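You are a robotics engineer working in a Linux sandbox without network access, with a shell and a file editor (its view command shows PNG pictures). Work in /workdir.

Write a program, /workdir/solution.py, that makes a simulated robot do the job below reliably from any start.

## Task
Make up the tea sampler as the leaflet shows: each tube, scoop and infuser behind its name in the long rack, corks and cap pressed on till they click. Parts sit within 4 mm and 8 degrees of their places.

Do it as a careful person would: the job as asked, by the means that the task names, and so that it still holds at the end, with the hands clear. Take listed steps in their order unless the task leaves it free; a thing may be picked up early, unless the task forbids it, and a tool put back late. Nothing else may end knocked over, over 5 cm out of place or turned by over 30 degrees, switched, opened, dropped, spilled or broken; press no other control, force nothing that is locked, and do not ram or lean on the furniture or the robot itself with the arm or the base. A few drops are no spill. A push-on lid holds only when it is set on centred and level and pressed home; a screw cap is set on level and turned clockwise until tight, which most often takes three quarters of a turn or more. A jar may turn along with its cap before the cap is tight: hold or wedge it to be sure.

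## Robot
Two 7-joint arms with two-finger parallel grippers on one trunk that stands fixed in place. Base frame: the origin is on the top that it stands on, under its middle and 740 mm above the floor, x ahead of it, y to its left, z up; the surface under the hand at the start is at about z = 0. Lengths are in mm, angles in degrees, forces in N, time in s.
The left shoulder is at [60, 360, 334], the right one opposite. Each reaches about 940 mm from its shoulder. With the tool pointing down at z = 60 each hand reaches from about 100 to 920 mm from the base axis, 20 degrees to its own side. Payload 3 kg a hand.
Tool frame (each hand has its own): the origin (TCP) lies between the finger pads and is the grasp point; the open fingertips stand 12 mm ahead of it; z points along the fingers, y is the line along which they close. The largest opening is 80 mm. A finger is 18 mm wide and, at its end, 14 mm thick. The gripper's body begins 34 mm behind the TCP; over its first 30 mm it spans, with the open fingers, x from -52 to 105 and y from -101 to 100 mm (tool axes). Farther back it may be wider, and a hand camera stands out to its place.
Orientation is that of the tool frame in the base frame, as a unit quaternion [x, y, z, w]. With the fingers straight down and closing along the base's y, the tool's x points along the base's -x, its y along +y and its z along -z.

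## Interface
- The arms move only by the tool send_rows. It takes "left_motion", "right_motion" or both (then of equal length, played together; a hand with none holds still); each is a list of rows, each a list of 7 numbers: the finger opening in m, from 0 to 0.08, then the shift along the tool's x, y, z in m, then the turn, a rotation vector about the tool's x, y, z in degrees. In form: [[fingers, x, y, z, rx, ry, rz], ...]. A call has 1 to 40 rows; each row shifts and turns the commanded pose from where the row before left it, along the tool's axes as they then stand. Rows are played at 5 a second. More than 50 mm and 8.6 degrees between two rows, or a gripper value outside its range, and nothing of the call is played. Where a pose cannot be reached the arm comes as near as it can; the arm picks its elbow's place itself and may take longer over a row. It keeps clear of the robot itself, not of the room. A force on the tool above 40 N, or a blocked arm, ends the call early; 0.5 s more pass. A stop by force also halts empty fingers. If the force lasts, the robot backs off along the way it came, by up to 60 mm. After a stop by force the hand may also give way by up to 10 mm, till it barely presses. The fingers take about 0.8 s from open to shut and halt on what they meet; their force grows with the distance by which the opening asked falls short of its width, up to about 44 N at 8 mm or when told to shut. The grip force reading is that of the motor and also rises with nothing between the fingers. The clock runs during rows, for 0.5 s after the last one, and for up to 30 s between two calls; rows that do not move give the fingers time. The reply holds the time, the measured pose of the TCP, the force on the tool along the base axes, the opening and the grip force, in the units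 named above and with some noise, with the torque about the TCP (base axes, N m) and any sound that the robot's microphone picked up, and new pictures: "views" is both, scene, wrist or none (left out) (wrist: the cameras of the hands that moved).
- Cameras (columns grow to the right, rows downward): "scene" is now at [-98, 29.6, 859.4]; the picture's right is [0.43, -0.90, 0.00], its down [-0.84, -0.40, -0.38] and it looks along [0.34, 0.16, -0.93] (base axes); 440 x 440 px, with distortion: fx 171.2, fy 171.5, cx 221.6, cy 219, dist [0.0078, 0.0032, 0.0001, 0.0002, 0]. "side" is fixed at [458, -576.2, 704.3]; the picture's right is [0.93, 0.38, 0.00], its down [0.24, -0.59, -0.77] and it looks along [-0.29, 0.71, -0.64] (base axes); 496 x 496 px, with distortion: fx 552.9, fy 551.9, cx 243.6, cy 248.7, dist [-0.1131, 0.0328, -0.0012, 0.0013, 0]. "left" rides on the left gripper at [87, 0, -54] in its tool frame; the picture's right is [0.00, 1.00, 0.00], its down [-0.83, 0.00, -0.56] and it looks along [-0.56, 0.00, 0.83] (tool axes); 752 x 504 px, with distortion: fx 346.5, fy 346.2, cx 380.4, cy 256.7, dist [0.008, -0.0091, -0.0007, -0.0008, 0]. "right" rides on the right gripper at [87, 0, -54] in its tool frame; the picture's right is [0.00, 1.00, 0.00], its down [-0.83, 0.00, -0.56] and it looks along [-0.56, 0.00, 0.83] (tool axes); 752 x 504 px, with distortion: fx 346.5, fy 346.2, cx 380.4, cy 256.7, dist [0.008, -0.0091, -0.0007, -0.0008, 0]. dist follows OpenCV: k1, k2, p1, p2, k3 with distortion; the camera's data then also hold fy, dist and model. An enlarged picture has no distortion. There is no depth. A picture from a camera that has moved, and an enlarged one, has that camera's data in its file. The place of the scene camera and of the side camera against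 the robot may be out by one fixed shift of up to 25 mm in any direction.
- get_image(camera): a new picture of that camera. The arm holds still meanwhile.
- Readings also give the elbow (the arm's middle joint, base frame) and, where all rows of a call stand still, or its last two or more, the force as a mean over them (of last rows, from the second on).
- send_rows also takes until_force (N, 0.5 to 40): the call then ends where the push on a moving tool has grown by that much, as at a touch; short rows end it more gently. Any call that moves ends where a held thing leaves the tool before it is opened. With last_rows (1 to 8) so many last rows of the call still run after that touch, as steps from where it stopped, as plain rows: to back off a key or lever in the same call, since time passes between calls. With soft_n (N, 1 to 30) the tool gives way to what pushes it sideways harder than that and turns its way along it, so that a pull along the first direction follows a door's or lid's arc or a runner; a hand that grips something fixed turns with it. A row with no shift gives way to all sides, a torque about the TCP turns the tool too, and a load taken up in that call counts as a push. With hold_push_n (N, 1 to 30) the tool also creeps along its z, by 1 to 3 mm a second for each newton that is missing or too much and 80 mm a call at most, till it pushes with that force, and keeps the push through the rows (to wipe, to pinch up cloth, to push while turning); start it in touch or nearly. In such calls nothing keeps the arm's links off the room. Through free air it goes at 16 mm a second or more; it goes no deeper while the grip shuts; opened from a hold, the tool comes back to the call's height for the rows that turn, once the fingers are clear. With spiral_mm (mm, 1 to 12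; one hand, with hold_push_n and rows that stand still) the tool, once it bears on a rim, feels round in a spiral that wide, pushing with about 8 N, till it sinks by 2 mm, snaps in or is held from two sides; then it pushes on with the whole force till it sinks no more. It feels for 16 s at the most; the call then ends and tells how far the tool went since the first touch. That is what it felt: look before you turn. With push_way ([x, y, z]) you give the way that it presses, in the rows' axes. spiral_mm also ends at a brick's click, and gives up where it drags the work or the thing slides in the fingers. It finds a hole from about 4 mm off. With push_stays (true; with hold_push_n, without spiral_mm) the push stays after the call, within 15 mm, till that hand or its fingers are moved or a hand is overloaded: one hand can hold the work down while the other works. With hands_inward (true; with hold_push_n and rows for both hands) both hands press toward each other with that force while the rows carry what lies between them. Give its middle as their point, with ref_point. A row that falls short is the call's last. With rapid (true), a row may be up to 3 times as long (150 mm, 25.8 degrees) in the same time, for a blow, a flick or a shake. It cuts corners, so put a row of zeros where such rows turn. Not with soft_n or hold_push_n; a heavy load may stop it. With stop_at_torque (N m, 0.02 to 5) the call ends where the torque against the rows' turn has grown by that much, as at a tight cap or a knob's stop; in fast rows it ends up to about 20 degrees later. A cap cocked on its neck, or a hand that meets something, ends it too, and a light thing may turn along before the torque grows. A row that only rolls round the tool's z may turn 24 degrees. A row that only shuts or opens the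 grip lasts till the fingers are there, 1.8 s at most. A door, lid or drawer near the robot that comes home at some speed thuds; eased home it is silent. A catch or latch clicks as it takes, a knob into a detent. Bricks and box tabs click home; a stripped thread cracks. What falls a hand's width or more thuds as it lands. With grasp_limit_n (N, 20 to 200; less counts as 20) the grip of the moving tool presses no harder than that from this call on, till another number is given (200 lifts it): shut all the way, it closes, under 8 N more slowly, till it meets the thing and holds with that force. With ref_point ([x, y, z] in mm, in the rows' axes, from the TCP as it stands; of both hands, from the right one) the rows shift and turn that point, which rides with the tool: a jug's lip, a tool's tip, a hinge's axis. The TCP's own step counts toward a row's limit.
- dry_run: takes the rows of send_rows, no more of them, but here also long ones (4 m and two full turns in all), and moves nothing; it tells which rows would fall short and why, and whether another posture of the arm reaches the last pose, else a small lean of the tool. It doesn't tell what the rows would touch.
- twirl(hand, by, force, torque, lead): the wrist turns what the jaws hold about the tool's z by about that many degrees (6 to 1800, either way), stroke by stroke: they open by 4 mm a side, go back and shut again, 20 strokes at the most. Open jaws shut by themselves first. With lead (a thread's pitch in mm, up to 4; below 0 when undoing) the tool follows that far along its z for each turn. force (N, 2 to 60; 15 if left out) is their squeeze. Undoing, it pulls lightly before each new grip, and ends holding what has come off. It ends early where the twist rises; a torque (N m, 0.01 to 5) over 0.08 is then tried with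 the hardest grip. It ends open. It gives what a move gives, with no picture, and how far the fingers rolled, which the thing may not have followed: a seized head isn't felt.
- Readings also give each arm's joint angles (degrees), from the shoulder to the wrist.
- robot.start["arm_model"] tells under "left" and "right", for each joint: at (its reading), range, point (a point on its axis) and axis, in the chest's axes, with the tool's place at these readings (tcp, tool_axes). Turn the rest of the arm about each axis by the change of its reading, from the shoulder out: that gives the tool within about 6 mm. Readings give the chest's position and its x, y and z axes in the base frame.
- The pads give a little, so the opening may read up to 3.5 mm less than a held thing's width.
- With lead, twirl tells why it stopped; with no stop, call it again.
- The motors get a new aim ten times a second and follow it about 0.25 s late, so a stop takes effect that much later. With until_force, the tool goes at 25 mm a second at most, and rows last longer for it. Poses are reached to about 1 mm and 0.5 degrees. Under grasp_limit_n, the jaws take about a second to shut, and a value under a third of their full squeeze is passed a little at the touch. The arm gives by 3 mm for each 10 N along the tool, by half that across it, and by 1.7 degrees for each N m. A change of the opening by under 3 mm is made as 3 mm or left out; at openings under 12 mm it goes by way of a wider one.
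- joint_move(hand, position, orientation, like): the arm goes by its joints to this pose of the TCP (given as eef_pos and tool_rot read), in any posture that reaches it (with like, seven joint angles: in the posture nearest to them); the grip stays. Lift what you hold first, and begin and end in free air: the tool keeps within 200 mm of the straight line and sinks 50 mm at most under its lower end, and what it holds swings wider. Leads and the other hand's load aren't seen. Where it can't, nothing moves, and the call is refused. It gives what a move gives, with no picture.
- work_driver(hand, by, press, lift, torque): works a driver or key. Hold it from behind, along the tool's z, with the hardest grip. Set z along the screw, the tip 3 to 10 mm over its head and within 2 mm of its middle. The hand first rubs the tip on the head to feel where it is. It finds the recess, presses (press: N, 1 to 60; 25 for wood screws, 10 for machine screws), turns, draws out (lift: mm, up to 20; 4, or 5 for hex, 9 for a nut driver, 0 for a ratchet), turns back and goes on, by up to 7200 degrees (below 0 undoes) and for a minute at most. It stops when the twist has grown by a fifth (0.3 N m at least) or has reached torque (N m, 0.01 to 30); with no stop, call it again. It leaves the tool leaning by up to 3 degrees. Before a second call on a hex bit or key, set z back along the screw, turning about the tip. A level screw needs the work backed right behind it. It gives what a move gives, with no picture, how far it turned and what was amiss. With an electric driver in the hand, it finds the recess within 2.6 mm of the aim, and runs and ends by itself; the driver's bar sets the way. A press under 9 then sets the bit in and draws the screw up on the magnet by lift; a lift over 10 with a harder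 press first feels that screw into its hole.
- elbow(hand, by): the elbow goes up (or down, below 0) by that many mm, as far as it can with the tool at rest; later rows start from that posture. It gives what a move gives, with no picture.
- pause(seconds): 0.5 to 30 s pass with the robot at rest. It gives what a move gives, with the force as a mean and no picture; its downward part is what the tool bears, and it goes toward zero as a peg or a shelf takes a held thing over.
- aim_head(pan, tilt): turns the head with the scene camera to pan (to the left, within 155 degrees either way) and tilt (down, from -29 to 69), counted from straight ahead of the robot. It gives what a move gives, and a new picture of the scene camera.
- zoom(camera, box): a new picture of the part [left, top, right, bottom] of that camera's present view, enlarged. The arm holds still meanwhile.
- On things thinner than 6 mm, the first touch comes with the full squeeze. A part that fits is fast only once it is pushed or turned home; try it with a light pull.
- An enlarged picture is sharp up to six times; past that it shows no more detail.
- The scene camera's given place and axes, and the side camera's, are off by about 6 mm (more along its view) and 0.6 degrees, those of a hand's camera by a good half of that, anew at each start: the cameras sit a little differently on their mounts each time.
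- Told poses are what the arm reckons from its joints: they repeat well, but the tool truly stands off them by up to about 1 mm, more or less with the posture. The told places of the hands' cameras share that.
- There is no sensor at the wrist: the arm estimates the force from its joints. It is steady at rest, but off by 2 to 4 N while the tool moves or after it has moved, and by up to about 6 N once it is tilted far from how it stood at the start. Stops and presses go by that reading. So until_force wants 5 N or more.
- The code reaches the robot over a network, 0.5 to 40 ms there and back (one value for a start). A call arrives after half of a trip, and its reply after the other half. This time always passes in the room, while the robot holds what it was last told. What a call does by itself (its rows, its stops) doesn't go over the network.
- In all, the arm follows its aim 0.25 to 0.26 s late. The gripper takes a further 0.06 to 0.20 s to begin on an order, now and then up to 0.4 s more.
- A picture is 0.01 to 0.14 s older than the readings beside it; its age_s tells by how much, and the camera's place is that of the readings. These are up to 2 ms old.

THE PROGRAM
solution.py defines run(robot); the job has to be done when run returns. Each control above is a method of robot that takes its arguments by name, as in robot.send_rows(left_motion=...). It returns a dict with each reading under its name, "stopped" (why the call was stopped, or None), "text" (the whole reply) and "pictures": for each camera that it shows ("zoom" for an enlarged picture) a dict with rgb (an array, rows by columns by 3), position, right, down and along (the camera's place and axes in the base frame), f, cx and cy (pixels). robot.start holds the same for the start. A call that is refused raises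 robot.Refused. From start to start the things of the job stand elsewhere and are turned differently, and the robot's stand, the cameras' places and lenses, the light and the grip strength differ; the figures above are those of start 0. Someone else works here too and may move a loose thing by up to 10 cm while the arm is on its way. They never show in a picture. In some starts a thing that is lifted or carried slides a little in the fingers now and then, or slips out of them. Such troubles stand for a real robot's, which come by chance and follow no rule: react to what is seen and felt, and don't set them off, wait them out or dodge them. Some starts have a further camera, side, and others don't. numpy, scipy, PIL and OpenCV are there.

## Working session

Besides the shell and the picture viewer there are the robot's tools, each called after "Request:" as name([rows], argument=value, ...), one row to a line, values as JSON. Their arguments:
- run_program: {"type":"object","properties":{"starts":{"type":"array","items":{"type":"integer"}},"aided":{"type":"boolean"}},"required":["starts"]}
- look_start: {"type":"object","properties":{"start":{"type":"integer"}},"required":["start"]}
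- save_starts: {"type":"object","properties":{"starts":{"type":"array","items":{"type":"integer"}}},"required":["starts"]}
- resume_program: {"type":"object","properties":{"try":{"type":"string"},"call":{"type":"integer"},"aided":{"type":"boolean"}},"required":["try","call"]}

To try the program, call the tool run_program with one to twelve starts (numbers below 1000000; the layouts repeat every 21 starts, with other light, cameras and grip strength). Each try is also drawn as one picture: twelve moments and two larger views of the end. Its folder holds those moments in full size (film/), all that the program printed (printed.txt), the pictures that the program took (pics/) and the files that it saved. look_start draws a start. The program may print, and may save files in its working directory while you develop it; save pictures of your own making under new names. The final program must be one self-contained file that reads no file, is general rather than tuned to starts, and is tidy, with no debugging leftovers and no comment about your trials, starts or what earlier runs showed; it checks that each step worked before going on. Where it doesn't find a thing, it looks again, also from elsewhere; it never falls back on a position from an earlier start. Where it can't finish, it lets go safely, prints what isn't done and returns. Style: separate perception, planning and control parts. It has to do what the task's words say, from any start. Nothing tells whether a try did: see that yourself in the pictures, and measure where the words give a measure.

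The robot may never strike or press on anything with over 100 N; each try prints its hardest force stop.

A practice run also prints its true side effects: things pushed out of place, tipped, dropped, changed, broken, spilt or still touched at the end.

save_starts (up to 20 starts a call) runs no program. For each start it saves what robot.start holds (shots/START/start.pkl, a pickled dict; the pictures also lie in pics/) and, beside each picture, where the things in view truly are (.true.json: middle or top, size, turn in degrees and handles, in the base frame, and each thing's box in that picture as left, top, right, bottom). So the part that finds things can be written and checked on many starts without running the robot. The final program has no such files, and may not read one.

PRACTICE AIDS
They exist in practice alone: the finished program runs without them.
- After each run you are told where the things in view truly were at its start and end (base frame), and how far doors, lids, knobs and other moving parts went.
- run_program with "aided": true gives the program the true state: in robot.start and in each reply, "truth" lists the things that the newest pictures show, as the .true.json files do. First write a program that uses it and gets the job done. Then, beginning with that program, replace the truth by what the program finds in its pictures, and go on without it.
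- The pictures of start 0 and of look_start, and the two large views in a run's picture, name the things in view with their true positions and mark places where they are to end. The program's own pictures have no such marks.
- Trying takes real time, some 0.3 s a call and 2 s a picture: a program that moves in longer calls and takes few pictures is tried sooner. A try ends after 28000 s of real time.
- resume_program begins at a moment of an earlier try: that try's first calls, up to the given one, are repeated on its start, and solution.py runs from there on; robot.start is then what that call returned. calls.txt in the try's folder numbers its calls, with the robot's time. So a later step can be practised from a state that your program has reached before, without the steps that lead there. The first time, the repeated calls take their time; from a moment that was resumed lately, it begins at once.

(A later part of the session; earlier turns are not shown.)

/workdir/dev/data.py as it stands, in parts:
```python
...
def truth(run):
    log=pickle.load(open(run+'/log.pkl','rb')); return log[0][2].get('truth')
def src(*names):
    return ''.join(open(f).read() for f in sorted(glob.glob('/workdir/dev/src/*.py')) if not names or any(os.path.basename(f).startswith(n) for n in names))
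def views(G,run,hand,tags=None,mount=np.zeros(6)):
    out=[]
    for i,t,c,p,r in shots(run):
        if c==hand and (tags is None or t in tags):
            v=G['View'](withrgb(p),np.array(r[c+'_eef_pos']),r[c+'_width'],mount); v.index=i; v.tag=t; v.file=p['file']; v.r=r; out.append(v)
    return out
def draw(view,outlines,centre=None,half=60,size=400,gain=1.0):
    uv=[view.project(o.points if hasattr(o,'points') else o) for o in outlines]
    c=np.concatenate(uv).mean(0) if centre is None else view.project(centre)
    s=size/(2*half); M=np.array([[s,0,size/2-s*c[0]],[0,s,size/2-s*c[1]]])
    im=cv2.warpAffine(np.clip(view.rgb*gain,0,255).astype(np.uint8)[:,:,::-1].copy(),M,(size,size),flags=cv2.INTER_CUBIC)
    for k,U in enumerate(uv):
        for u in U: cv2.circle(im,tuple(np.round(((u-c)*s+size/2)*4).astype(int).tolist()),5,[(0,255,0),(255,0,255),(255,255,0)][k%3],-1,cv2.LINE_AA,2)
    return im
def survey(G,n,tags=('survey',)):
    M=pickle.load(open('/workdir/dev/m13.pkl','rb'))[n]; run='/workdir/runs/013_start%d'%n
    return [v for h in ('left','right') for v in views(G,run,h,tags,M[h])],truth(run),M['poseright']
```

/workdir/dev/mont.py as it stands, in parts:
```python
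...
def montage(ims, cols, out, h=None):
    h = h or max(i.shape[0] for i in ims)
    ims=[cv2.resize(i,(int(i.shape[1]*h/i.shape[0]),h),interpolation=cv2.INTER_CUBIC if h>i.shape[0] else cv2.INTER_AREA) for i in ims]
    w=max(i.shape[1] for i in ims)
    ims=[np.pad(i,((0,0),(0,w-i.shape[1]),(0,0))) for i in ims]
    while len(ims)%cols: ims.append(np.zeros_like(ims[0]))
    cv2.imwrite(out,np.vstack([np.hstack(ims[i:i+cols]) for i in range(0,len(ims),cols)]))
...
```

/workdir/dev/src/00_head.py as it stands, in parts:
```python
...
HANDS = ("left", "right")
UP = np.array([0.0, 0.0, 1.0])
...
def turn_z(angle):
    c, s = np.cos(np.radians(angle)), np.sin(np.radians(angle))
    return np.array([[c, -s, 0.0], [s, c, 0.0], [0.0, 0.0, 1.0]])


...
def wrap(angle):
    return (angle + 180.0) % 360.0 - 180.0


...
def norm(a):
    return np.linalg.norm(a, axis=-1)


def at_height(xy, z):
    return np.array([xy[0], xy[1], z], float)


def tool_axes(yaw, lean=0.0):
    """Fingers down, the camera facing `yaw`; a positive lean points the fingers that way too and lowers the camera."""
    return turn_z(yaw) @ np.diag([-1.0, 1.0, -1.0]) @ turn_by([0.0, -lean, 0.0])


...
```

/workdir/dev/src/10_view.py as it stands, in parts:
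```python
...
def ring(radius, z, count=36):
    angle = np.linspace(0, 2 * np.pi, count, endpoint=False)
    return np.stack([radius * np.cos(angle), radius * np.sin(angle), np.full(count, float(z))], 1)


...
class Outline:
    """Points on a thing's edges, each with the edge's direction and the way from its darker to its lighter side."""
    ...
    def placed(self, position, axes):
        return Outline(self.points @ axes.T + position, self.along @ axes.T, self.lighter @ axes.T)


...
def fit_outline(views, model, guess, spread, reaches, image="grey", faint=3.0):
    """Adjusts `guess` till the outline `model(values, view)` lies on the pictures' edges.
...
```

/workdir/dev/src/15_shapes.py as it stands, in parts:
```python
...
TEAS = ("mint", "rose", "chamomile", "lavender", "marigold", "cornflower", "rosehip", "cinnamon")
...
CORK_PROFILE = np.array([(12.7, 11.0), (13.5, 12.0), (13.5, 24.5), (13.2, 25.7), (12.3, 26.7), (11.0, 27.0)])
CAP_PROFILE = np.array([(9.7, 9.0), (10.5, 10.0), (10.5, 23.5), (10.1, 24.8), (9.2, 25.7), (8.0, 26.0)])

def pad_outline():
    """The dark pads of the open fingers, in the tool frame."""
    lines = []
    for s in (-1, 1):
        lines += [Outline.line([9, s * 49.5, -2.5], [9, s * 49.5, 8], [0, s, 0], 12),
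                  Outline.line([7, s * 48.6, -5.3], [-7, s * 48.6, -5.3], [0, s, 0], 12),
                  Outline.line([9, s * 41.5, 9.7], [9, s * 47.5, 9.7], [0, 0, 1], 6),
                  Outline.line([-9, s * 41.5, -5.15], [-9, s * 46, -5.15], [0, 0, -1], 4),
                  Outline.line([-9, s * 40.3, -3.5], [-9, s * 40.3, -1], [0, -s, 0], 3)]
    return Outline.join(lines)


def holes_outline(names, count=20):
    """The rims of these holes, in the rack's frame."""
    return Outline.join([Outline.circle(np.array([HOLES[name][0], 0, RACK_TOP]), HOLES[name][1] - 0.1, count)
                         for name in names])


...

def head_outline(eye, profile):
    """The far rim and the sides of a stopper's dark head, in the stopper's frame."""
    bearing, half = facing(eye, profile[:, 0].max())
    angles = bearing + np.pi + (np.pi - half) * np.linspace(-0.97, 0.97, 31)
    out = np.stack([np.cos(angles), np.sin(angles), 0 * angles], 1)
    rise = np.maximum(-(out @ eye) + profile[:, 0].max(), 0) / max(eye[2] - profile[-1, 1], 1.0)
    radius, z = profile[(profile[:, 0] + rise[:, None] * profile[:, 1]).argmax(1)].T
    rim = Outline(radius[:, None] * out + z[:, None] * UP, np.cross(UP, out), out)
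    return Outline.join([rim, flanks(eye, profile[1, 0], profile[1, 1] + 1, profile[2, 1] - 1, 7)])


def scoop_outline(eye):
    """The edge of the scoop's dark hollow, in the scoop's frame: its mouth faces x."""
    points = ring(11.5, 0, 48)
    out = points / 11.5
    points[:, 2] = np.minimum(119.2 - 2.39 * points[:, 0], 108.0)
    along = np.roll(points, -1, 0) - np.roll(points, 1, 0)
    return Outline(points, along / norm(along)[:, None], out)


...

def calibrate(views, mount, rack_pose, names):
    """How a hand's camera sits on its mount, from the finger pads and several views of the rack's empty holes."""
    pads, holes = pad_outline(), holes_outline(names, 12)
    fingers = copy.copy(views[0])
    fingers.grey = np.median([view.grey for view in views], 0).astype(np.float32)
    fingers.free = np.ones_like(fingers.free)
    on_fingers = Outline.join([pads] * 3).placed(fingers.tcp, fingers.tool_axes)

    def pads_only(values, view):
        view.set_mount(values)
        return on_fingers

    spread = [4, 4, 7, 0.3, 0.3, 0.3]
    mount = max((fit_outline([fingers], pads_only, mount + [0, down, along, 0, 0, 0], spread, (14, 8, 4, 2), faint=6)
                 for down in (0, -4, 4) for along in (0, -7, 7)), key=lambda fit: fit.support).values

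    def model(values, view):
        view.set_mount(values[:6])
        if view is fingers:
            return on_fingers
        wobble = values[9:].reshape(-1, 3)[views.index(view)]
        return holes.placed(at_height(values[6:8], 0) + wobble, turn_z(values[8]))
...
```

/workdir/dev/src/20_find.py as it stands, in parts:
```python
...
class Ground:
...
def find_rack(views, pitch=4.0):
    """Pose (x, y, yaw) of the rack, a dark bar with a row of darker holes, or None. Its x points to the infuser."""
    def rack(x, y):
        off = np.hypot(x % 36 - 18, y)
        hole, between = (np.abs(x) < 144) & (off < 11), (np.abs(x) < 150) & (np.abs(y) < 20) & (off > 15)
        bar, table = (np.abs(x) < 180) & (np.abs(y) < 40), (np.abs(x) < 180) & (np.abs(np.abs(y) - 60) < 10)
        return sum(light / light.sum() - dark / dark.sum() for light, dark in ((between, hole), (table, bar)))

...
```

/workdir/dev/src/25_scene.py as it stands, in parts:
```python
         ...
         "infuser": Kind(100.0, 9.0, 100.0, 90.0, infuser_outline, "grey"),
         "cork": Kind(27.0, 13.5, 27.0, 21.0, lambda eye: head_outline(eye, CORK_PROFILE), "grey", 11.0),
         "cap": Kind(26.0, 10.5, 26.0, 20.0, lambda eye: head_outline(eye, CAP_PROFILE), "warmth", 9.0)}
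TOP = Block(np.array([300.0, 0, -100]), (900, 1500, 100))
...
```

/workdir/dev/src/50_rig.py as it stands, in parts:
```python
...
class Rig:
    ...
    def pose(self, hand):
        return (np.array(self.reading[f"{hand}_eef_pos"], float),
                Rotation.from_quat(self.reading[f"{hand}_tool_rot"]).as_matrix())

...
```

View /workdir/v/a.png

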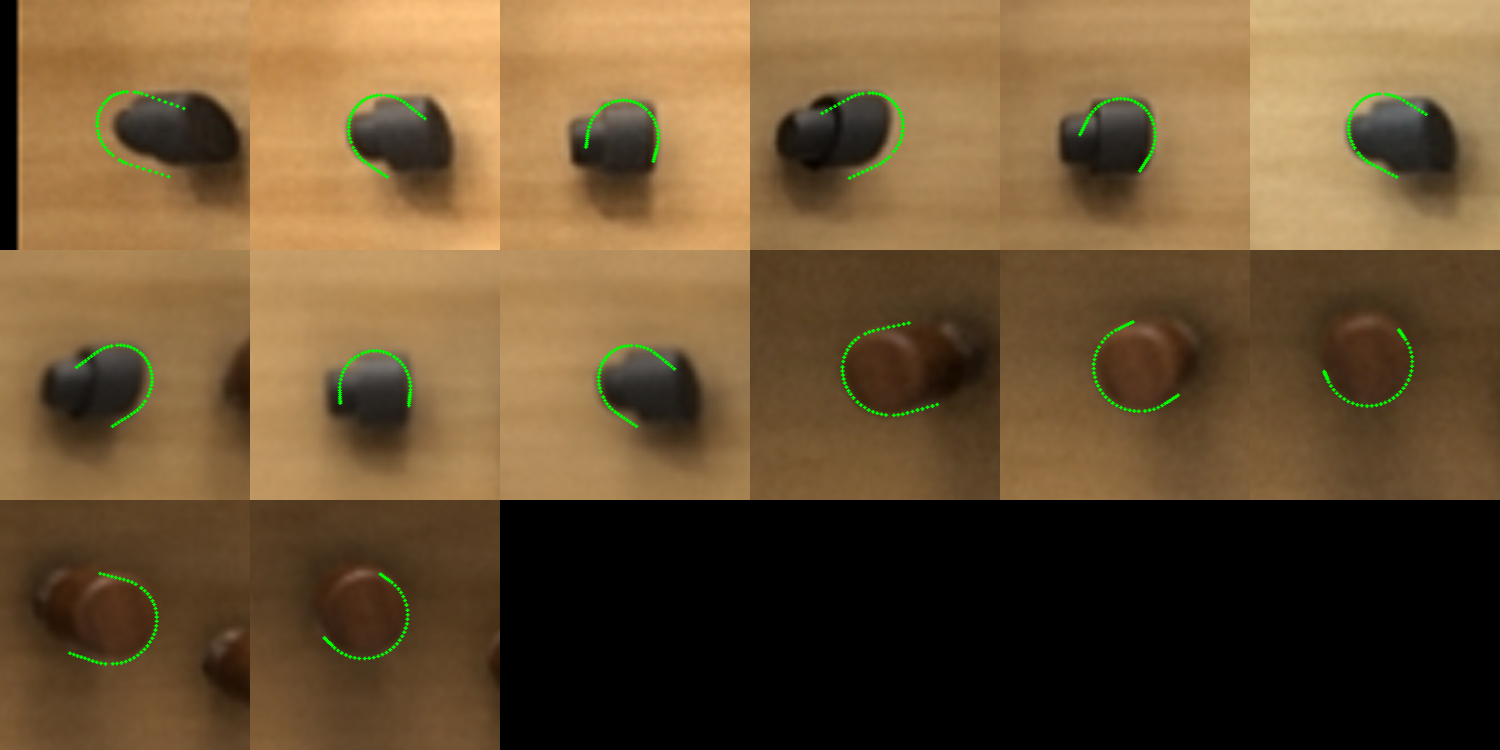

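Request:
run_program(starts=[33,34,35,36,37,38,39,40,41], aided=true)

```text
start 33: the program ran to its end; ended at 70 s after 37 calls; force stops 0; side effects: none; picture: runs/014_start33/film.png
truly, at the start (base frame, mm): sampler rack middle [267.0, 104.0, 21.0], turned -89.0 degrees; mint tube middle [287.0, -219.0, 56.0], turned -102.0 degrees; rose tube middle [300.0, 423.0, 56.0], turned -105.0 degrees; chamomile tube middle [366.0, -260.0, 56.0], turned -78.0 degrees; lavender tube middle [352.0, 527.0, 56.0], turned -131.0 degrees; marigold tube middle [300.0, -276.0, 56.0], turned -54.0 degrees; cornflower tube middle [413.0, 496.0, 56.0], turned -107.0 degrees; rosehip tube middle [326.0, 475.0, 56.0], turned -120.0 degrees; cinnamon tube middle [274.0, -162.0, 56.0], turned -93.0 degrees; tea scoop middle [387.0, 444.0, 60.0], turned -117.0 degrees; stick infuser middle [353.0, -204.0, 56.0], turned -77.0 degrees; cork stopper middle [358.0, 141.0, 14.0], turned -2.0 degrees; cork stopper middle [114.0, 23.0, 14.0], turned -39.0 degrees; cork stopper middle [88.0, 84.0, 14.0], turned 109.0 degrees; cork stopper middle [403.0, -46.0, 14.0], turned -100.0 degrees; cork stopper middle [390.0, 298.0, 14.0], turned -95.0 degrees
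truly, at the end (base frame, mm): sampler rack middle [267.0, 104.0, 21.0], turned -89.0 degrees; mint tube middle [287.0, -219.0, 56.0], turned -102.0 degrees; rose tube middle [300.0, 423.0, 56.0], turned -105.0 degrees; chamomile tube middle [366.0, -260.0, 56.0], turned -78.0 degrees; lavender tube middle [352.0, 527.0, 56.0], turned -131.0 degrees; marigold tube middle [300.0, -276.0, 56.0], turned -54.0 degrees; cornflower tube middle [413.0, 496.0, 56.0], turned -107.0 degrees; rosehip tube middle [326.0, 475.0, 56.0], turned -120.0 degrees; cinnamon tube middle [274.0, -162.0, 56.0], turned -93.0 degrees; tea scoop middle [387.0, 444.0, 60.0], turned -117.0 degrees; stick infuser middle [353.0, -204.0, 56.0], turned -77.0 degrees; cork stopper middle [358.0, 141.0, 14.0], turned -2.0 degrees; cork stopper middle [114.0, 23.0, 14.0], turned -39.0 degrees; cork stopper middle [88.0, 84.0, 14.0], turned 109.0 degrees; cork stopper middle [403.0, -46.0, 14.0], turned -100.0 degrees; cork stopper middle [29.0, -153.0, 14.0], turned 169.0 degrees
[265.66860202 104.16655705 -88.48537311]
real 85 cpu 1

start 34: the program ran to its end; ended at 70 s after 37 calls; force stops 0; side effects: none; picture: runs/014_start34/film.png
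truly, at the start (base frame, mm): sampler rack middle [276.0, 120.0, 21.0], turned -81.0 degrees; mint tube middle [296.0, -209.0, 56.0], turned -103.0 degrees; rose tube middle [306.0, 404.0, 56.0], turned -62.0 degrees; chamomile tube middle [374.0, -251.0, 56.0], turned -79.0 degrees; lavender tube middle [274.0, 516.0, 56.0], turned -88.0 degrees; marigold tube middle [308.0, -265.0, 56.0], turned -55.0 degrees; cornflower tube middle [340.0, 534.0, 56.0], turned -64.0 degrees; rosehip tube middle [290.0, 460.0, 56.0], turned -77.0 degrees; cinnamon tube middle [283.0, -152.0, 56.0], turned -94.0 degrees; tea scoop middle [355.0, 478.0, 60.0], turned -74.0 degrees; stick infuser middle [362.0, -194.0, 56.0], turned -78.0 degrees; cork stopper middle [172.0, 454.0, 14.0], turned 39.0 degrees; cork stopper middle [121.0, 41.0, 14.0], turned -143.0 degrees; cork stopper middle [454.0, 55.0, 14.0], turned -105.0 degrees; cork stopper middle [454.0, 309.0, 14.0], turned -45.0 degrees; cork stopper middle [97.0, 225.0, 14.0], turned -69.0 degrees
truly, at the end (base frame, mm): sampler rack middle [276.0, 120.0, 21.0], turned -81.0 degrees; mint tube middle [296.0, -209.0, 56.0], turned -103.0 degrees; rose tube middle [306.0, 404.0, 56.0], turned -62.0 degrees; chamomile tube middle [374.0, -251.0, 56.0], turned -79.0 degrees; lavender tube middle [274.0, 516.0, 56.0], turned -88.0 degrees; marigold tube middle [308.0, -265.0, 56.0], turned -55.0 degrees; cornflower tube middle [340.0, 534.0, 56.0], turned -64.0 degrees; rosehip tube middle [290.0, 460.0, 56.0], turned -77.0 degrees; cinnamon tube middle [283.0, -152.0, 56.0], turned -94.0 degrees; tea scoop middle [355.0, 478.0, 60.0], turned -74.0 degrees; stick infuser middle [362.0, -194.0, 56.0], turned -78.0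 degrees; cork stopper middle [172.0, 454.0, 14.0], turned 39.0 degrees; cork stopper middle [121.0, 41.0, 14.0], turned -143.0 degrees; cork stopper middle [454.0, 55.0, 14.0], turned -105.0 degrees; cork stopper middle [454.0, 309.0, 14.0], turned -45.0 degrees; cork stopper middle [97.0, 225.0, 14.0], turned -69.0 degrees
[275.38585449 125.58308762 -81.0354385 ]
real 84 cpu 1

start 35: the program ran to its end; ended at 76 s after 38 calls; force stops 0; side effects: none; picture: runs/014_start35/film.png
truly, at the start (base frame, mm): sampler rack middle [298.0, 27.0, 21.0], turned -100.0 degrees; mint tube middle [235.0, -337.0, 56.0], turned -115.0 degrees; rose tube middle [233.0, 297.0, 56.0], turned -88.0 degrees; chamomile tube middle [303.0, -395.0, 56.0], turned -91.0 degrees; lavender tube middle [254.0, 411.0, 56.0], turned -114.0 degrees; marigold tube middle [235.0, -395.0, 56.0], turned -67.0 degrees; cornflower tube middle [321.0, 399.0, 56.0], turned -90.0 degrees; rosehip tube middle [244.0, 354.0, 56.0], turned -103.0 degrees; cinnamon tube middle [235.0, -279.0, 56.0], turned -106.0 degrees; tea scoop middle [311.0, 342.0, 60.0], turned -100.0 degrees; stick infuser middle [303.0, -337.0, 56.0], turned -90.0 degrees; cork stopper middle [395.0, 462.0, 14.0], turned 45.0 degrees; cork stopper middle [147.0, 30.0, 14.0], turned -14.0 degrees; cork stopper middle [421.0, 99.0, 14.0], turned 131.0 degrees; cork stopper middle [455.0, 341.0, 14.0], turned 60.0 degrees; cork stopper middle [398.0, -222.0, 14.0], turned 119.0 degrees
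truly, at the end (base frame, mm): sampler rack middle [298.0, 27.0, 21.0], turned -100.0 degrees; mint tube middle [235.0, -337.0, 56.0], turned -115.0 degrees; rose tube middle [233.0, 297.0, 56.0], turned -88.0 degrees; chamomile tube middle [303.0, -395.0, 56.0], turned -91.0 degrees; lavender tube middle [254.0, 411.0, 56.0], turned -114.0 degrees; marigold tube middle [235.0, -395.0, 56.0], turned -67.0 degrees; cornflower tube middle [321.0, 399.0, 56.0], turned -90.0 degrees; rosehip tube middle [244.0, 354.0, 56.0], turned -103.0 degrees; cinnamon tube middle [235.0, -279.0, 56.0], turned -106.0 degrees; tea scoop middle [311.0, 342.0, 60.0], turned -100.0 degrees; stick infuser middle [303.0, -337.0, 56.0], turned -90.0 degrees; cork stopper middle [395.0, 462.0, 14.0], turned 45.0 degrees; cork stopper middle [147.0, 30.0, 14.0], turned -14.0 degrees; cork stopper middle [421.0, 99.0, 14.0], turned 131.0 degrees; cork stopper middle [455.0, 341.0, 14.0], turned 60.0 degrees; cork stopper middle [398.0, -222.0, 14.0], turned 119.0 degrees
[293.94680992  25.32106296  79.99488279]
real 91 cpu 2

start 36: the program ran to its end; ended at 70 s after 38 calls; force stops 0; side effects: none; picture: runs/014_start36/film.png
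truly, at the start (base frame, mm): sampler rack middle [288.0, 229.0, 21.0], turned -94.0 degrees; mint tube middle [304.0, -90.0, 56.0], turned -139.0 degrees; rose tube middle [341.0, 490.0, 56.0], turned -71.0 degrees; chamomile tube middle [343.0, -170.0, 56.0], turned -115.0 degrees; lavender tube middle [327.0, 605.0, 56.0], turned -97.0 degrees; marigold tube middle [281.0, -143.0, 56.0], turned -91.0 degrees; cornflower tube middle [395.0, 613.0, 56.0], turned -73.0 degrees; rosehip tube middle [334.0, 548.0, 56.0], turned -86.0 degrees; cinnamon tube middle [328.0, -37.0, 56.0], turned -130.0 degrees; tea scoop middle [402.0, 556.0, 60.0], turned -83.0 degrees; stick infuser middle [367.0, -117.0, 56.0], turned -114.0 degrees; cork stopper middle [431.0, 224.0, 14.0], turned 121.0 degrees; cork stopper middle [182.0, 511.0, 14.0], turned 118.0 degrees; cork stopper middle [119.0, 185.0, 14.0], turned 107.0 degrees; cork stopper middle [386.0, 93.0, 14.0], turned 27.0 degrees; cork stopper middle [402.0, 292.0, 14.0], turned -91.0 degrees
truly, at the end (base frame, mm): sampler rack middle [288.0, 229.0, 21.0], turned -94.0 degrees; mint tube middle [304.0, -90.0, 56.0], turned -139.0 degrees; rose tube middle [341.0, 490.0, 56.0], turned -71.0 degrees; chamomile tube middle [343.0, -170.0, 56.0], turned -115.0 degrees; lavender tube middle [327.0, 605.0, 56.0], turned -97.0 degrees; marigold tube middle [281.0, -143.0, 56.0], turned -91.0 degrees; cornflower tube middle [395.0, 613.0, 56.0], turned -73.0 degrees; rosehip tube middle [334.0, 548.0, 56.0], turned -86.0 degrees; cinnamon tube middle [328.0, -37.0, 56.0], turned -130.0 degrees; tea scoop middle [402.0, 556.0, 60.0], turned -83.0 degrees; stick infuser middle [367.0, -117.0, 56.0], turned -114.0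 degrees; cork stopper middle [431.0, 224.0, 14.0], turned 121.0 degrees; cork stopper middle [182.0, 511.0, 14.0], turned 118.0 degrees; cork stopper middle [119.0, 185.0, 14.0], turned 107.0 degrees; cork stopper middle [386.0, 93.0, 14.0], turned 27.0 degrees; cork stopper middle [402.0, 292.0, 14.0], turned -91.0 degrees
[286.75339039 230.08516131 -93.76647205]
real 89 cpu 1

start 37: the program ran to its end; ended at 71 s after 38 calls; force stops 0; side effects: none; picture: runs/014_start37/film.png
truly, at the start (base frame, mm): sampler rack middle [260.0, 220.0, 21.0], turned -90.0 degrees; mint tube middle [275.0, -94.0, 56.0], turned -116.0 degrees; rose tube middle [178.0, 481.0, 56.0], turned -92.0 degrees; chamomile tube middle [342.0, -154.0, 56.0], turned -92.0 degrees; lavender tube middle [206.0, 594.0, 56.0], turned -118.0 degrees; marigold tube middle [274.0, -152.0, 56.0], turned -68.0 degrees; cornflower tube middle [272.0, 577.0, 56.0], turned -94.0 degrees; rosehip tube middle [192.0, 537.0, 56.0], turned -107.0 degrees; cinnamon tube middle [276.0, -36.0, 56.0], turned -107.0 degrees; tea scoop middle [258.0, 521.0, 60.0], turned -104.0 degrees; stick infuser middle [343.0, -96.0, 56.0], turned -91.0 degrees; cork stopper middle [453.0, 381.0, 14.0], turned -91.0 degrees; cork stopper middle [396.0, 114.0, 14.0], turned 134.0 degrees; cork stopper middle [391.0, 312.0, 14.0], turned 83.0 degrees; cork stopper middle [358.0, 567.0, 14.0], turned 11.0 degrees; cork stopper middle [123.0, 168.0, 14.0], turned -176.0 degrees
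truly, at the end (base frame, mm): sampler rack middle [260.0, 220.0, 21.0], turned -90.0 degrees; mint tube middle [275.0, -94.0, 56.0], turned -116.0 degrees; rose tube middle [178.0, 481.0, 56.0], turned -92.0 degrees; chamomile tube middle [342.0, -154.0, 56.0], turned -92.0 degrees; lavender tube middle [206.0, 594.0, 56.0], turned -118.0 degrees; marigold tube middle [274.0, -152.0, 56.0], turned -68.0 degrees; cornflower tube middle [272.0, 577.0, 56.0], turned -94.0 degrees; rosehip tube middle [192.0, 537.0, 56.0], turned -107.0 degrees; cinnamon tube middle [276.0, -36.0, 56.0], turned -107.0 degrees; tea scoop middle [258.0, 521.0, 60.0], turned -104.0 degrees; stick infuser middle [343.0, -96.0, 56.0], turned -91.0 degrees; cork stopper middle [453.0, 381.0, 14.0], turned -91.0 degrees; cork stopper middle [396.0, 114.0, 14.0], turned 134.0 degrees; cork stopper middle [391.0, 312.0, 14.0], turned 83.0 degrees; cork stopper middle [358.0, 567.0, 14.0], turned 11.0 degrees; cork stopper middle [123.0, 168.0, 14.0], turned -176.0 degrees
[260.83156402 220.86374332 -89.97811538]
real 85 cpu 1

start 38: the program ran to its end; ended at 76 s after 38 calls; force stops 0; side effects: none; picture: runs/014_start38/film.png
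truly, at the start (base frame, mm): sampler rack middle [253.0, 34.0, 21.0], turned -91.0 degrees; mint tube middle [269.0, -296.0, 56.0], turned -119.0 degrees; rose tube middle [338.0, 304.0, 56.0], turned -83.0 degrees; chamomile tube middle [333.0, -358.0, 56.0], turned -95.0 degrees; lavender tube middle [349.0, 419.0, 56.0], turned -109.0 degrees; marigold tube middle [265.0, -354.0, 56.0], turned -71.0 degrees; cornflower tube middle [417.0, 413.0, 56.0], turned -85.0 degrees; rosehip tube middle [344.0, 362.0, 56.0], turned -98.0 degrees; cinnamon tube middle [273.0, -238.0, 56.0], turned -110.0 degrees; tea scoop middle [411.0, 355.0, 60.0], turned -95.0 degrees; stick infuser middle [337.0, -300.0, 56.0], turned -94.0 degrees; cork stopper middle [163.0, 65.0, 14.0], turned 104.0 degrees; cork stopper middle [141.0, 212.0, 14.0], turned 169.0 degrees; cork stopper middle [451.0, -143.0, 14.0], turned -36.0 degrees; cork stopper middle [394.0, -5.0, 14.0], turned -165.0 degrees; cork stopper middle [351.0, 190.0, 14.0], turned 104.0 degrees
truly, at the end (base frame, mm): sampler rack middle [253.0, 34.0, 21.0], turned -91.0 degrees; mint tube middle [269.0, -296.0, 56.0], turned -119.0 degrees; rose tube middle [338.0, 304.0, 56.0], turned -83.0 degrees; chamomile tube middle [333.0, -358.0, 56.0], turned -95.0 degrees; lavender tube middle [349.0, 419.0, 56.0], turned -109.0 degrees; marigold tube middle [265.0, -354.0, 56.0], turned -71.0 degrees; cornflower tube middle [417.0, 413.0, 56.0], turned -85.0 degrees; rosehip tube middle [344.0, 362.0, 56.0], turned -98.0 degrees; cinnamon tube middle [273.0, -238.0, 56.0], turned -110.0 degrees; tea scoop middle [411.0, 355.0, 60.0], turned -95.0 degrees; stick infuser middle [337.0, -300.0, 56.0], turned -94.0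 degrees; cork stopper middle [163.0, 65.0, 14.0], turned 104.0 degrees; cork stopper middle [141.0, 212.0, 14.0], turned 169.0 degrees; cork stopper middle [451.0, -143.0, 14.0], turned -36.0 degrees; cork stopper middle [394.0, -5.0, 14.0], turned -165.0 degrees; cork stopper middle [351.0, 190.0, 14.0], turned 104.0 degrees
[252.29708269  33.54817614 -91.15162846]
real 89 cpu 1

start 39: the program ran to its end; ended at 68 s after 38 calls; force stops 0; side effects: none; picture: runs/014_start39/film.png
truly, at the start (base frame, mm): sampler rack middle [306.0, 212.0, 21.0], turned -101.0 degrees; mint tube middle [266.0, -95.0, 56.0], turned -115.0 degrees; rose tube middle [182.0, 526.0, 56.0], turned -94.0 degrees; chamomile tube middle [334.0, -153.0, 56.0], turned -91.0 degrees; lavender tube middle [213.0, 638.0, 56.0], turned -120.0 degrees; marigold tube middle [266.0, -153.0, 56.0], turned -67.0 degrees; cornflower tube middle [279.0, 619.0, 56.0], turned -96.0 degrees; rosehip tube middle [197.0, 582.0, 56.0], turned -109.0 degrees; cinnamon tube middle [266.0, -37.0, 56.0], turned -106.0 degrees; tea scoop middle [263.0, 563.0, 60.0], turned -106.0 degrees; stick infuser middle [334.0, -95.0, 56.0], turned -90.0 degrees; cork stopper middle [461.0, 299.0, 14.0], turned 177.0 degrees; cork stopper middle [460.0, 184.0, 14.0], turned -139.0 degrees; cork stopper middle [167.0, 236.0, 14.0], turned 70.0 degrees; cork stopper middle [441.0, 380.0, 14.0], turned 99.0 degrees; cork stopper middle [183.0, 57.0, 14.0], turned 116.0 degrees
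truly, at the end (base frame, mm): sampler rack middle [306.0, 212.0, 21.0], turned -101.0 degrees; mint tube middle [266.0, -95.0, 56.0], turned -115.0 degrees; rose tube middle [182.0, 526.0, 56.0], turned -94.0 degrees; chamomile tube middle [334.0, -153.0, 56.0], turned -91.0 degrees; lavender tube middle [213.0, 638.0, 56.0], turned -120.0 degrees; marigold tube middle [266.0, -153.0, 56.0], turned -67.0 degrees; cornflower tube middle [279.0, 619.0, 56.0], turned -96.0 degrees; rosehip tube middle [197.0, 582.0, 56.0], turned -109.0 degrees; cinnamon tube middle [266.0, -37.0, 56.0], turned -106.0 degrees; tea scoop middle [263.0, 563.0, 60.0], turned -106.0 degrees; stick infuser middle [334.0, -95.0, 56.0], turned -90.0 degrees; cork stopper middle [461.0, 299.0, 14.0], turned 177.0 degrees; cork stopper middle [460.0, 184.0, 14.0], turned -139.0 degrees; cork stopper middle [167.0, 236.0, 14.0], turned 70.0 degrees; cork stopper middle [441.0, 380.0, 14.0], turned 99.0 degrees; cork stopper middle [183.0, 57.0, 14.0], turned 116.0 degrees
[ 303.60564597  208.03191727 -101.41513713]
real 85 cpu 1

start 40: the program ran to its end; ended at 75 s after 39 calls; force stops 0; side effects: none; picture: runs/014_start40/film.png
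truly, at the start (base frame, mm): sampler rack middle [261.0, -32.0, 21.0], turned 82.0 degrees; mint tube middle [298.0, -391.0, 56.0], turned -96.0 degrees; rose tube middle [298.0, 250.0, 56.0], turned -91.0 degrees; chamomile tube middle [381.0, -423.0, 56.0], turned -72.0 degrees; lavender tube middle [325.0, 363.0, 56.0], turned -117.0 degrees; marigold tube middle [317.0, -445.0, 56.0], turned -48.0 degrees; cornflower tube middle [392.0, 347.0, 56.0], turned -93.0 degrees; rosehip tube middle [312.0, 306.0, 56.0], turned -106.0 degrees; cinnamon tube middle [278.0, -336.0, 56.0], turned -87.0 degrees; tea scoop middle [378.0, 290.0, 60.0], turned -103.0 degrees; stick infuser middle [362.0, -368.0, 56.0], turned -71.0 degrees; cork stopper middle [207.0, 356.0, 14.0], turned -25.0 degrees; cork stopper middle [45.0, 80.0, 14.0], turned 113.0 degrees; cork stopper middle [209.0, 262.0, 14.0], turned -9.0 degrees; cork stopper middle [396.0, 13.0, 14.0], turned 101.0 degrees; cork stopper middle [448.0, -222.0, 14.0], turned -24.0 degrees
truly, at the end (base frame, mm): sampler rack middle [261.0, -32.0, 21.0], turned 82.0 degrees; mint tube middle [298.0, -391.0, 56.0], turned -96.0 degrees; rose tube middle [298.0, 250.0, 56.0], turned -91.0 degrees; chamomile tube middle [381.0, -423.0, 56.0], turned -72.0 degrees; lavender tube middle [325.0, 363.0, 56.0], turned -117.0 degrees; marigold tube middle [317.0, -445.0, 56.0], turned -48.0 degrees; cornflower tube middle [392.0, 347.0, 56.0], turned -93.0 degrees; rosehip tube middle [312.0, 306.0, 56.0], turned -106.0 degrees; cinnamon tube middle [278.0, -336.0, 56.0], turned -87.0 degrees; tea scoop middle [378.0, 290.0, 60.0], turned -103.0 degrees; stick infuser middle [362.0, -368.0, 56.0], turned -71.0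 degrees; cork stopper middle [207.0, 356.0, 14.0], turned -25.0 degrees; cork stopper middle [45.0, 80.0, 14.0], turned 113.0 degrees; cork stopper middle [209.0, 262.0, 14.0], turned -9.0 degrees; cork stopper middle [396.0, 13.0, 14.0], turned 101.0 degrees; cork stopper middle [448.0, -222.0, 14.0], turned -24.0 degrees
[257.24446235 -27.23318376  82.09697167]
real 89 cpu 2

start 41: the program ran to its end; ended at 74 s after 38 calls; force stops 0; side effects: none; picture: runs/014_start41/film.png
truly, at the start (base frame, mm): sampler rack middle [260.0, 28.0, 21.0], turned -91.0 degrees; mint tube middle [318.0, -323.0, 56.0], turned -86.0 degrees; rose tube middle [387.0, 284.0, 56.0], turned -71.0 degrees; chamomile tube middle [405.0, -341.0, 56.0], turned -62.0 degrees; lavender tube middle [373.0, 399.0, 56.0], turned -97.0 degrees; marigold tube middle [346.0, -374.0, 56.0], turned -38.0 degrees; cornflower tube middle [441.0, 407.0, 56.0], turned -73.0 degrees; rosehip tube middle [380.0, 342.0, 56.0], turned -86.0 degrees; cinnamon tube middle [290.0, -272.0, 56.0], turned -77.0 degrees; tea scoop middle [448.0, 350.0, 60.0], turned -83.0 degrees; stick infuser middle [377.0, -290.0, 56.0], turned -61.0 degrees; cork stopper middle [461.0, 140.0, 14.0], turned -55.0 degrees; cork stopper middle [93.0, -22.0, 14.0], turned 85.0 degrees; cork stopper middle [144.0, -15.0, 14.0], turned 113.0 degrees; cork stopper middle [431.0, -115.0, 14.0], turned -4.0 degrees; cork stopper middle [104.0, -110.0, 14.0], turned 173.0 degrees
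truly, at the end (base frame, mm): sampler rack middle [260.0, 28.0, 21.0], turned -91.0 degrees; mint tube middle [318.0, -323.0, 56.0], turned -86.0 degrees; rose tube middle [387.0, 284.0, 56.0], turned -71.0 degrees; chamomile tube middle [405.0, -341.0, 56.0], turned -62.0 degrees; lavender tube middle [373.0, 399.0, 56.0], turned -97.0 degrees; marigold tube middle [346.0, -374.0, 56.0], turned -38.0 degrees; cornflower tube middle [441.0, 407.0, 56.0], turned -73.0 degrees; rosehip tube middle [380.0, 342.0, 56.0], turned -86.0 degrees; cinnamon tube middle [290.0, -272.0, 56.0], turned -77.0 degrees; tea scoop middle [448.0, 350.0, 60.0], turned -83.0 degrees; stick infuser middle [377.0, -290.0, 56.0], turned -61.0 degrees; cork stopper middle [461.0, 140.0, 14.0], turned -55.0 degrees; cork stopper middle [93.0, -22.0, 14.0], turned 85.0 degrees; cork stopper middle [144.0, -15.0, 14.0], turned 113.0 degrees; cork stopper middle [431.0, -115.0, 14.0], turned -4.0 degrees; cork stopper middle [104.0, -110.0, 14.0], turned 173.0 degrees
[260.04718128  25.45425586 -91.08462041]
real 89 cpu 2
```

```bash
cd /workdir
python3 - <<'EOF'
s=open('dev/src/15_shapes.py').read()
i=s.index('CORK_PROFILE'); j=s.index('def pad_outline')
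s=s[:i]+'''# Radius and height of the corners of a stopper's head and plug.
CORK_HEAD = np.array([(12.7, 11.0), (13.5, 12.0), (13.5, 24.5), (13.2, 25.7), (12.3, 26.7), (11.0, 27.0)])
CORK_PLUG = np.array([(9.7, 0.0), (10.75, 1.2), (10.75, 24.0)])
CAP_HEAD = np.array([(9.7, 9.0), (10.5, 10.0), (10.5, 23.5), (10.1, 24.8), (9.2, 25.7), (8.0, 26.0)])
CAP_PLUG = np.array([(6.3, 0.0), (7.0, 1.0), (7.0, 24.0)])


'''+s[j:]
i=s.index('def head_outline'); j=s.index('def scoop_outline')
s=s[:i]+'''def silhouette(eye, profile, centre, count=48):
    """The edge of a dark, convex, turned body as seen from `eye`, at even angles about a point inside it."""
    depth = norm(eye - centre)
    sight = (eye - centre) / depth
    aside = np.cross(sight, UP) + [0, 1e-9, 0]
    plane = np.array([aside, np.cross(sight, aside)]) / norm(aside)
    body = np.concatenate([ring(radius, z, 48) for radius, z in profile]) - centre
    flat = body @ plane.T * (depth / (depth - body @ sight))[:, None]
    rays, normals = ring(1, 0, count)[:, :2], ring(1, 0, 180)[:, :2]
    lengths = (flat @ normals.T).max(0) / np.maximum(rays @ normals.T, 1e-6)
    out = normals[lengths.argmin(1)] @ plane
    return Outline(centre + lengths.min(1)[:, None] * rays @ plane, np.cross(sight, out), out)


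def stopper_outline(head, plug):
    """The outline of a stopper's head and of what shows of its plug, in the stopper's frame."""
    def outline(eye):
        centre = 17.0 * UP
        wide, narrow = silhouette(eye, head, centre), silhouette(eye, plug, centre)
        beyond = norm(narrow.points - centre) > norm(wide.points - centre)
        wide.points[beyond], wide.along[beyond], wide.lighter[beyond] = (
            narrow.points[beyond], narrow.along[beyond], narrow.lighter[beyond])
        return wide
    return outline


'''+s[j:]
s=s.replace('''def calibrate(views, mount, rack_pose, names):
    """How a hand's camera sits on its mount, from the finger pads and several views of the rack's empty holes."""
    pads, holes = pad_outline(), holes_outline(names, 12)''','''def calibrate(views, rack_pose):
    """How a hand's camera sits on its mount, from the open fingers' pads and several views of the empty rack.

    The fit's values are the mount, then the rack's pose, then each view's own small shift.
    """
    pads, holes = pad_outline(), holes_outline(TEAS, 12)''')
s=s.replace('mount + [0, down, along, 0, 0, 0]','[0, down, along, 0, 0, 0]')
s=s.rstrip('\n')+'''


def right_way_round(views, pose):
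    """The rack's pose with its x towards the wider end hole, and how much better that way fits than the other."""
    ends = holes_outline(("scoop", "infuser"), 30)
    fits = [fit_outline(views, lambda values, view: ends.placed(at_height(values, 0), turn_z(values[2])),
                        np.add(pose, [0, 0, turn]), [0.3, 0.3, 0.1], (2, 2)) for turn in (0, 180)]
    lead = fits[0].support - fits[1].support
    return np.array([pose[0], pose[1], wrap(pose[2] + 180 * (lead < 0))]), abs(lead)


'''
open('dev/src/15_shapes.py','w').write(s)

s=open('dev/src/25_scene.py').read()
s=s.replace('lambda eye: head_outline(eye, CORK_PROFILE), "grey"','stopper_outline(CORK_HEAD, CORK_PLUG), "grey"').replace('lambda eye: head_outline(eye, CAP_PROFILE)','stopper_outline(CAP_HEAD, CAP_PLUG)')
open('dev/src/25_scene.py','w').write(s)
d=open('dev/data.py').read()
d=d.replace("run='/workdir/runs/013_start%d'%n","run='/workdir/runs/%s_start%d'%('013' if n<33 else '014',n)").replace("M['poseright']","M['pose']")
open('dev/data.py','w').write(d)
EOF
cat > dev/prep.py <<'EOF'
import sys,time,pickle; sys.path.insert(0,'dev')
from data import *
exec(src()); np.set_printoptions(precision=1,suppress=True,linewidth=200)
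M={}
for n in range(21,42):
    run='runs/%s_start%d'%('013' if n<33 else '014',n); T=truth(run); rk=[t for t in T if 'rack' in t['name']][0]
    S={h:views(globals(),run,h,['survey']) for h in HANDS}; pose=find_rack(S['left']+S['right']); M[n]={}; C=[]; line=[]
    for h in HANDS:
        V=views(globals(),run,h,['calib']); C+=V
        f=calibrate(V+S[h][1:],pose); M[n][h]=f.values[:6]; line+=[f.values[6:8]-rk['centre'][:2],round(f.support,2)]
    M[n]['pose'],lead=right_way_round(C,f.values[6:9])
    print(n,*line,round(wrap(M[n]['pose'][2]-rk['yaw']),1),round(lead,2))
pickle.dump(M,open('dev/m13.pkl','wb'))
EOF
python3 dev/prep.py
```

```text
21 [-0.6 -0.3] 1.0 [-0.3 -0. ] 1.0 0.1 0.95
22 [0.4 0.6] 0.99 [0.6 0.3] 0.99 -0.6 0.97
23 [0. 0.] 0.99 [-0.1  0.1] 1.0 -0.5 0.93
24 [0.3 0.3] 0.99 [ 0.5 -0.2] 1.0 -0.1 0.92
25 [ 0.  -0.2] 1.0 [-0.2 -0.6] 1.0 0.5 0.93
26 [0.2 0.1] 0.91 [ 0.  -0.2] 0.95 0.2 0.88
27 [ 0.5 -0.7] 0.99 [ 0.3 -0.2] 0.99 0.1 0.91
28 [ 1.2 -2. ] 0.86 [ 0. -0.] 0.99 0.4 0.44
29 [0.4 0.6] 1.0 [ 0.1 -0. ] 0.99 -0.0 0.81
30 [ 0.4 -0.5] 1.0 [ 0.4 -0.5] 0.98 0.3 0.96
31 [0.4 0.2] 1.0 [ 0.4 -0.4] 0.98 0.4 0.83
32 [1.1 0.4] 0.99 [0.  0.4] 0.99 -0.0 0.77
33 [-0.6 -0.6] 0.97 [-0.9 -0.5] 0.98 0.5 0.93
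34 [ 0.  -0.6] 1.0 [-0.3  0.2] 1.0 0.1 0.84
35 [-0.5 -0.2] 1.0 [-1.  -0.5] 0.99 -0.8 0.64
36 [-0.5 -0.4] 0.99 [-0.5 -0.3] 1.0 0.1 0.93
37 [-0.1 -0.5] 0.99 [-0.1 -0.6] 0.98 -0.1 0.94
38 [-0.6  0.4] 1.0 [-0.5 -0. ] 0.99 -0.1 0.93
39 [-0.4 -0.2] 1.0 [-0.3 -0.5] 1.0 -0.6 0.95
40 [-0.7 -0.4] 1.0 [-0.5 -0.6] 0.99 0.2 0.92
41 [-0.5  0.3] 0.99 [-0.4  0.2] 1.0 -0.1 0.92
```

```bash
cd /workdir && cat > dev/an12.py <<'EOF'
import sys,time,warnings; sys.path.insert(0,'dev')
from data import *; from mont import montage
exec(src()); np.set_printoptions(precision=2,suppress=True,linewidth=200); ims=[]
run='runs/013_start28'; h='left'
S={h:views(globals(),run,h,['survey']) for h in HANDS}; pose=find_rack(S['left']+S['right']); print(pose)
V=views(globals(),run,h,['calib']); f=calibrate(V+S[h][1:],pose); print(f)
for v in V:
    ims.append(draw(v,[holes_outline(TEAS,12).placed(at_height(f.values[6:8],0),turn_z(f.values[8])),pad_outline().placed(v.tcp,v.tool_axes)],half=260,size=520))
v=V[0]
for s in (-1,1): ims.append(draw(v,[pad_outline().placed(v.tcp,v.tool_axes)],centre=v.tcp+v.tool_axes@[3,s*45,2],half=60,size=520))
montage(ims,3,'v/a.png')
EOF
python3 dev/an12.py
```

```text
[229.17 -17.41 -82.86]
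Fit(values=array([  0.05,   0.89,  -1.96,   0.13,  -0.56,   0.08, 229.24, -22.03, -82.66,   0.38,   0.07,   0.05,   0.06,  -0.39,  -0.06,  -0.25,  -0.14,   0.06,  -0.12,   0.2 ,  -0.16,  -0.07,   0.25,  -0.06]), support=np.float64(0.8624641833810889))
```

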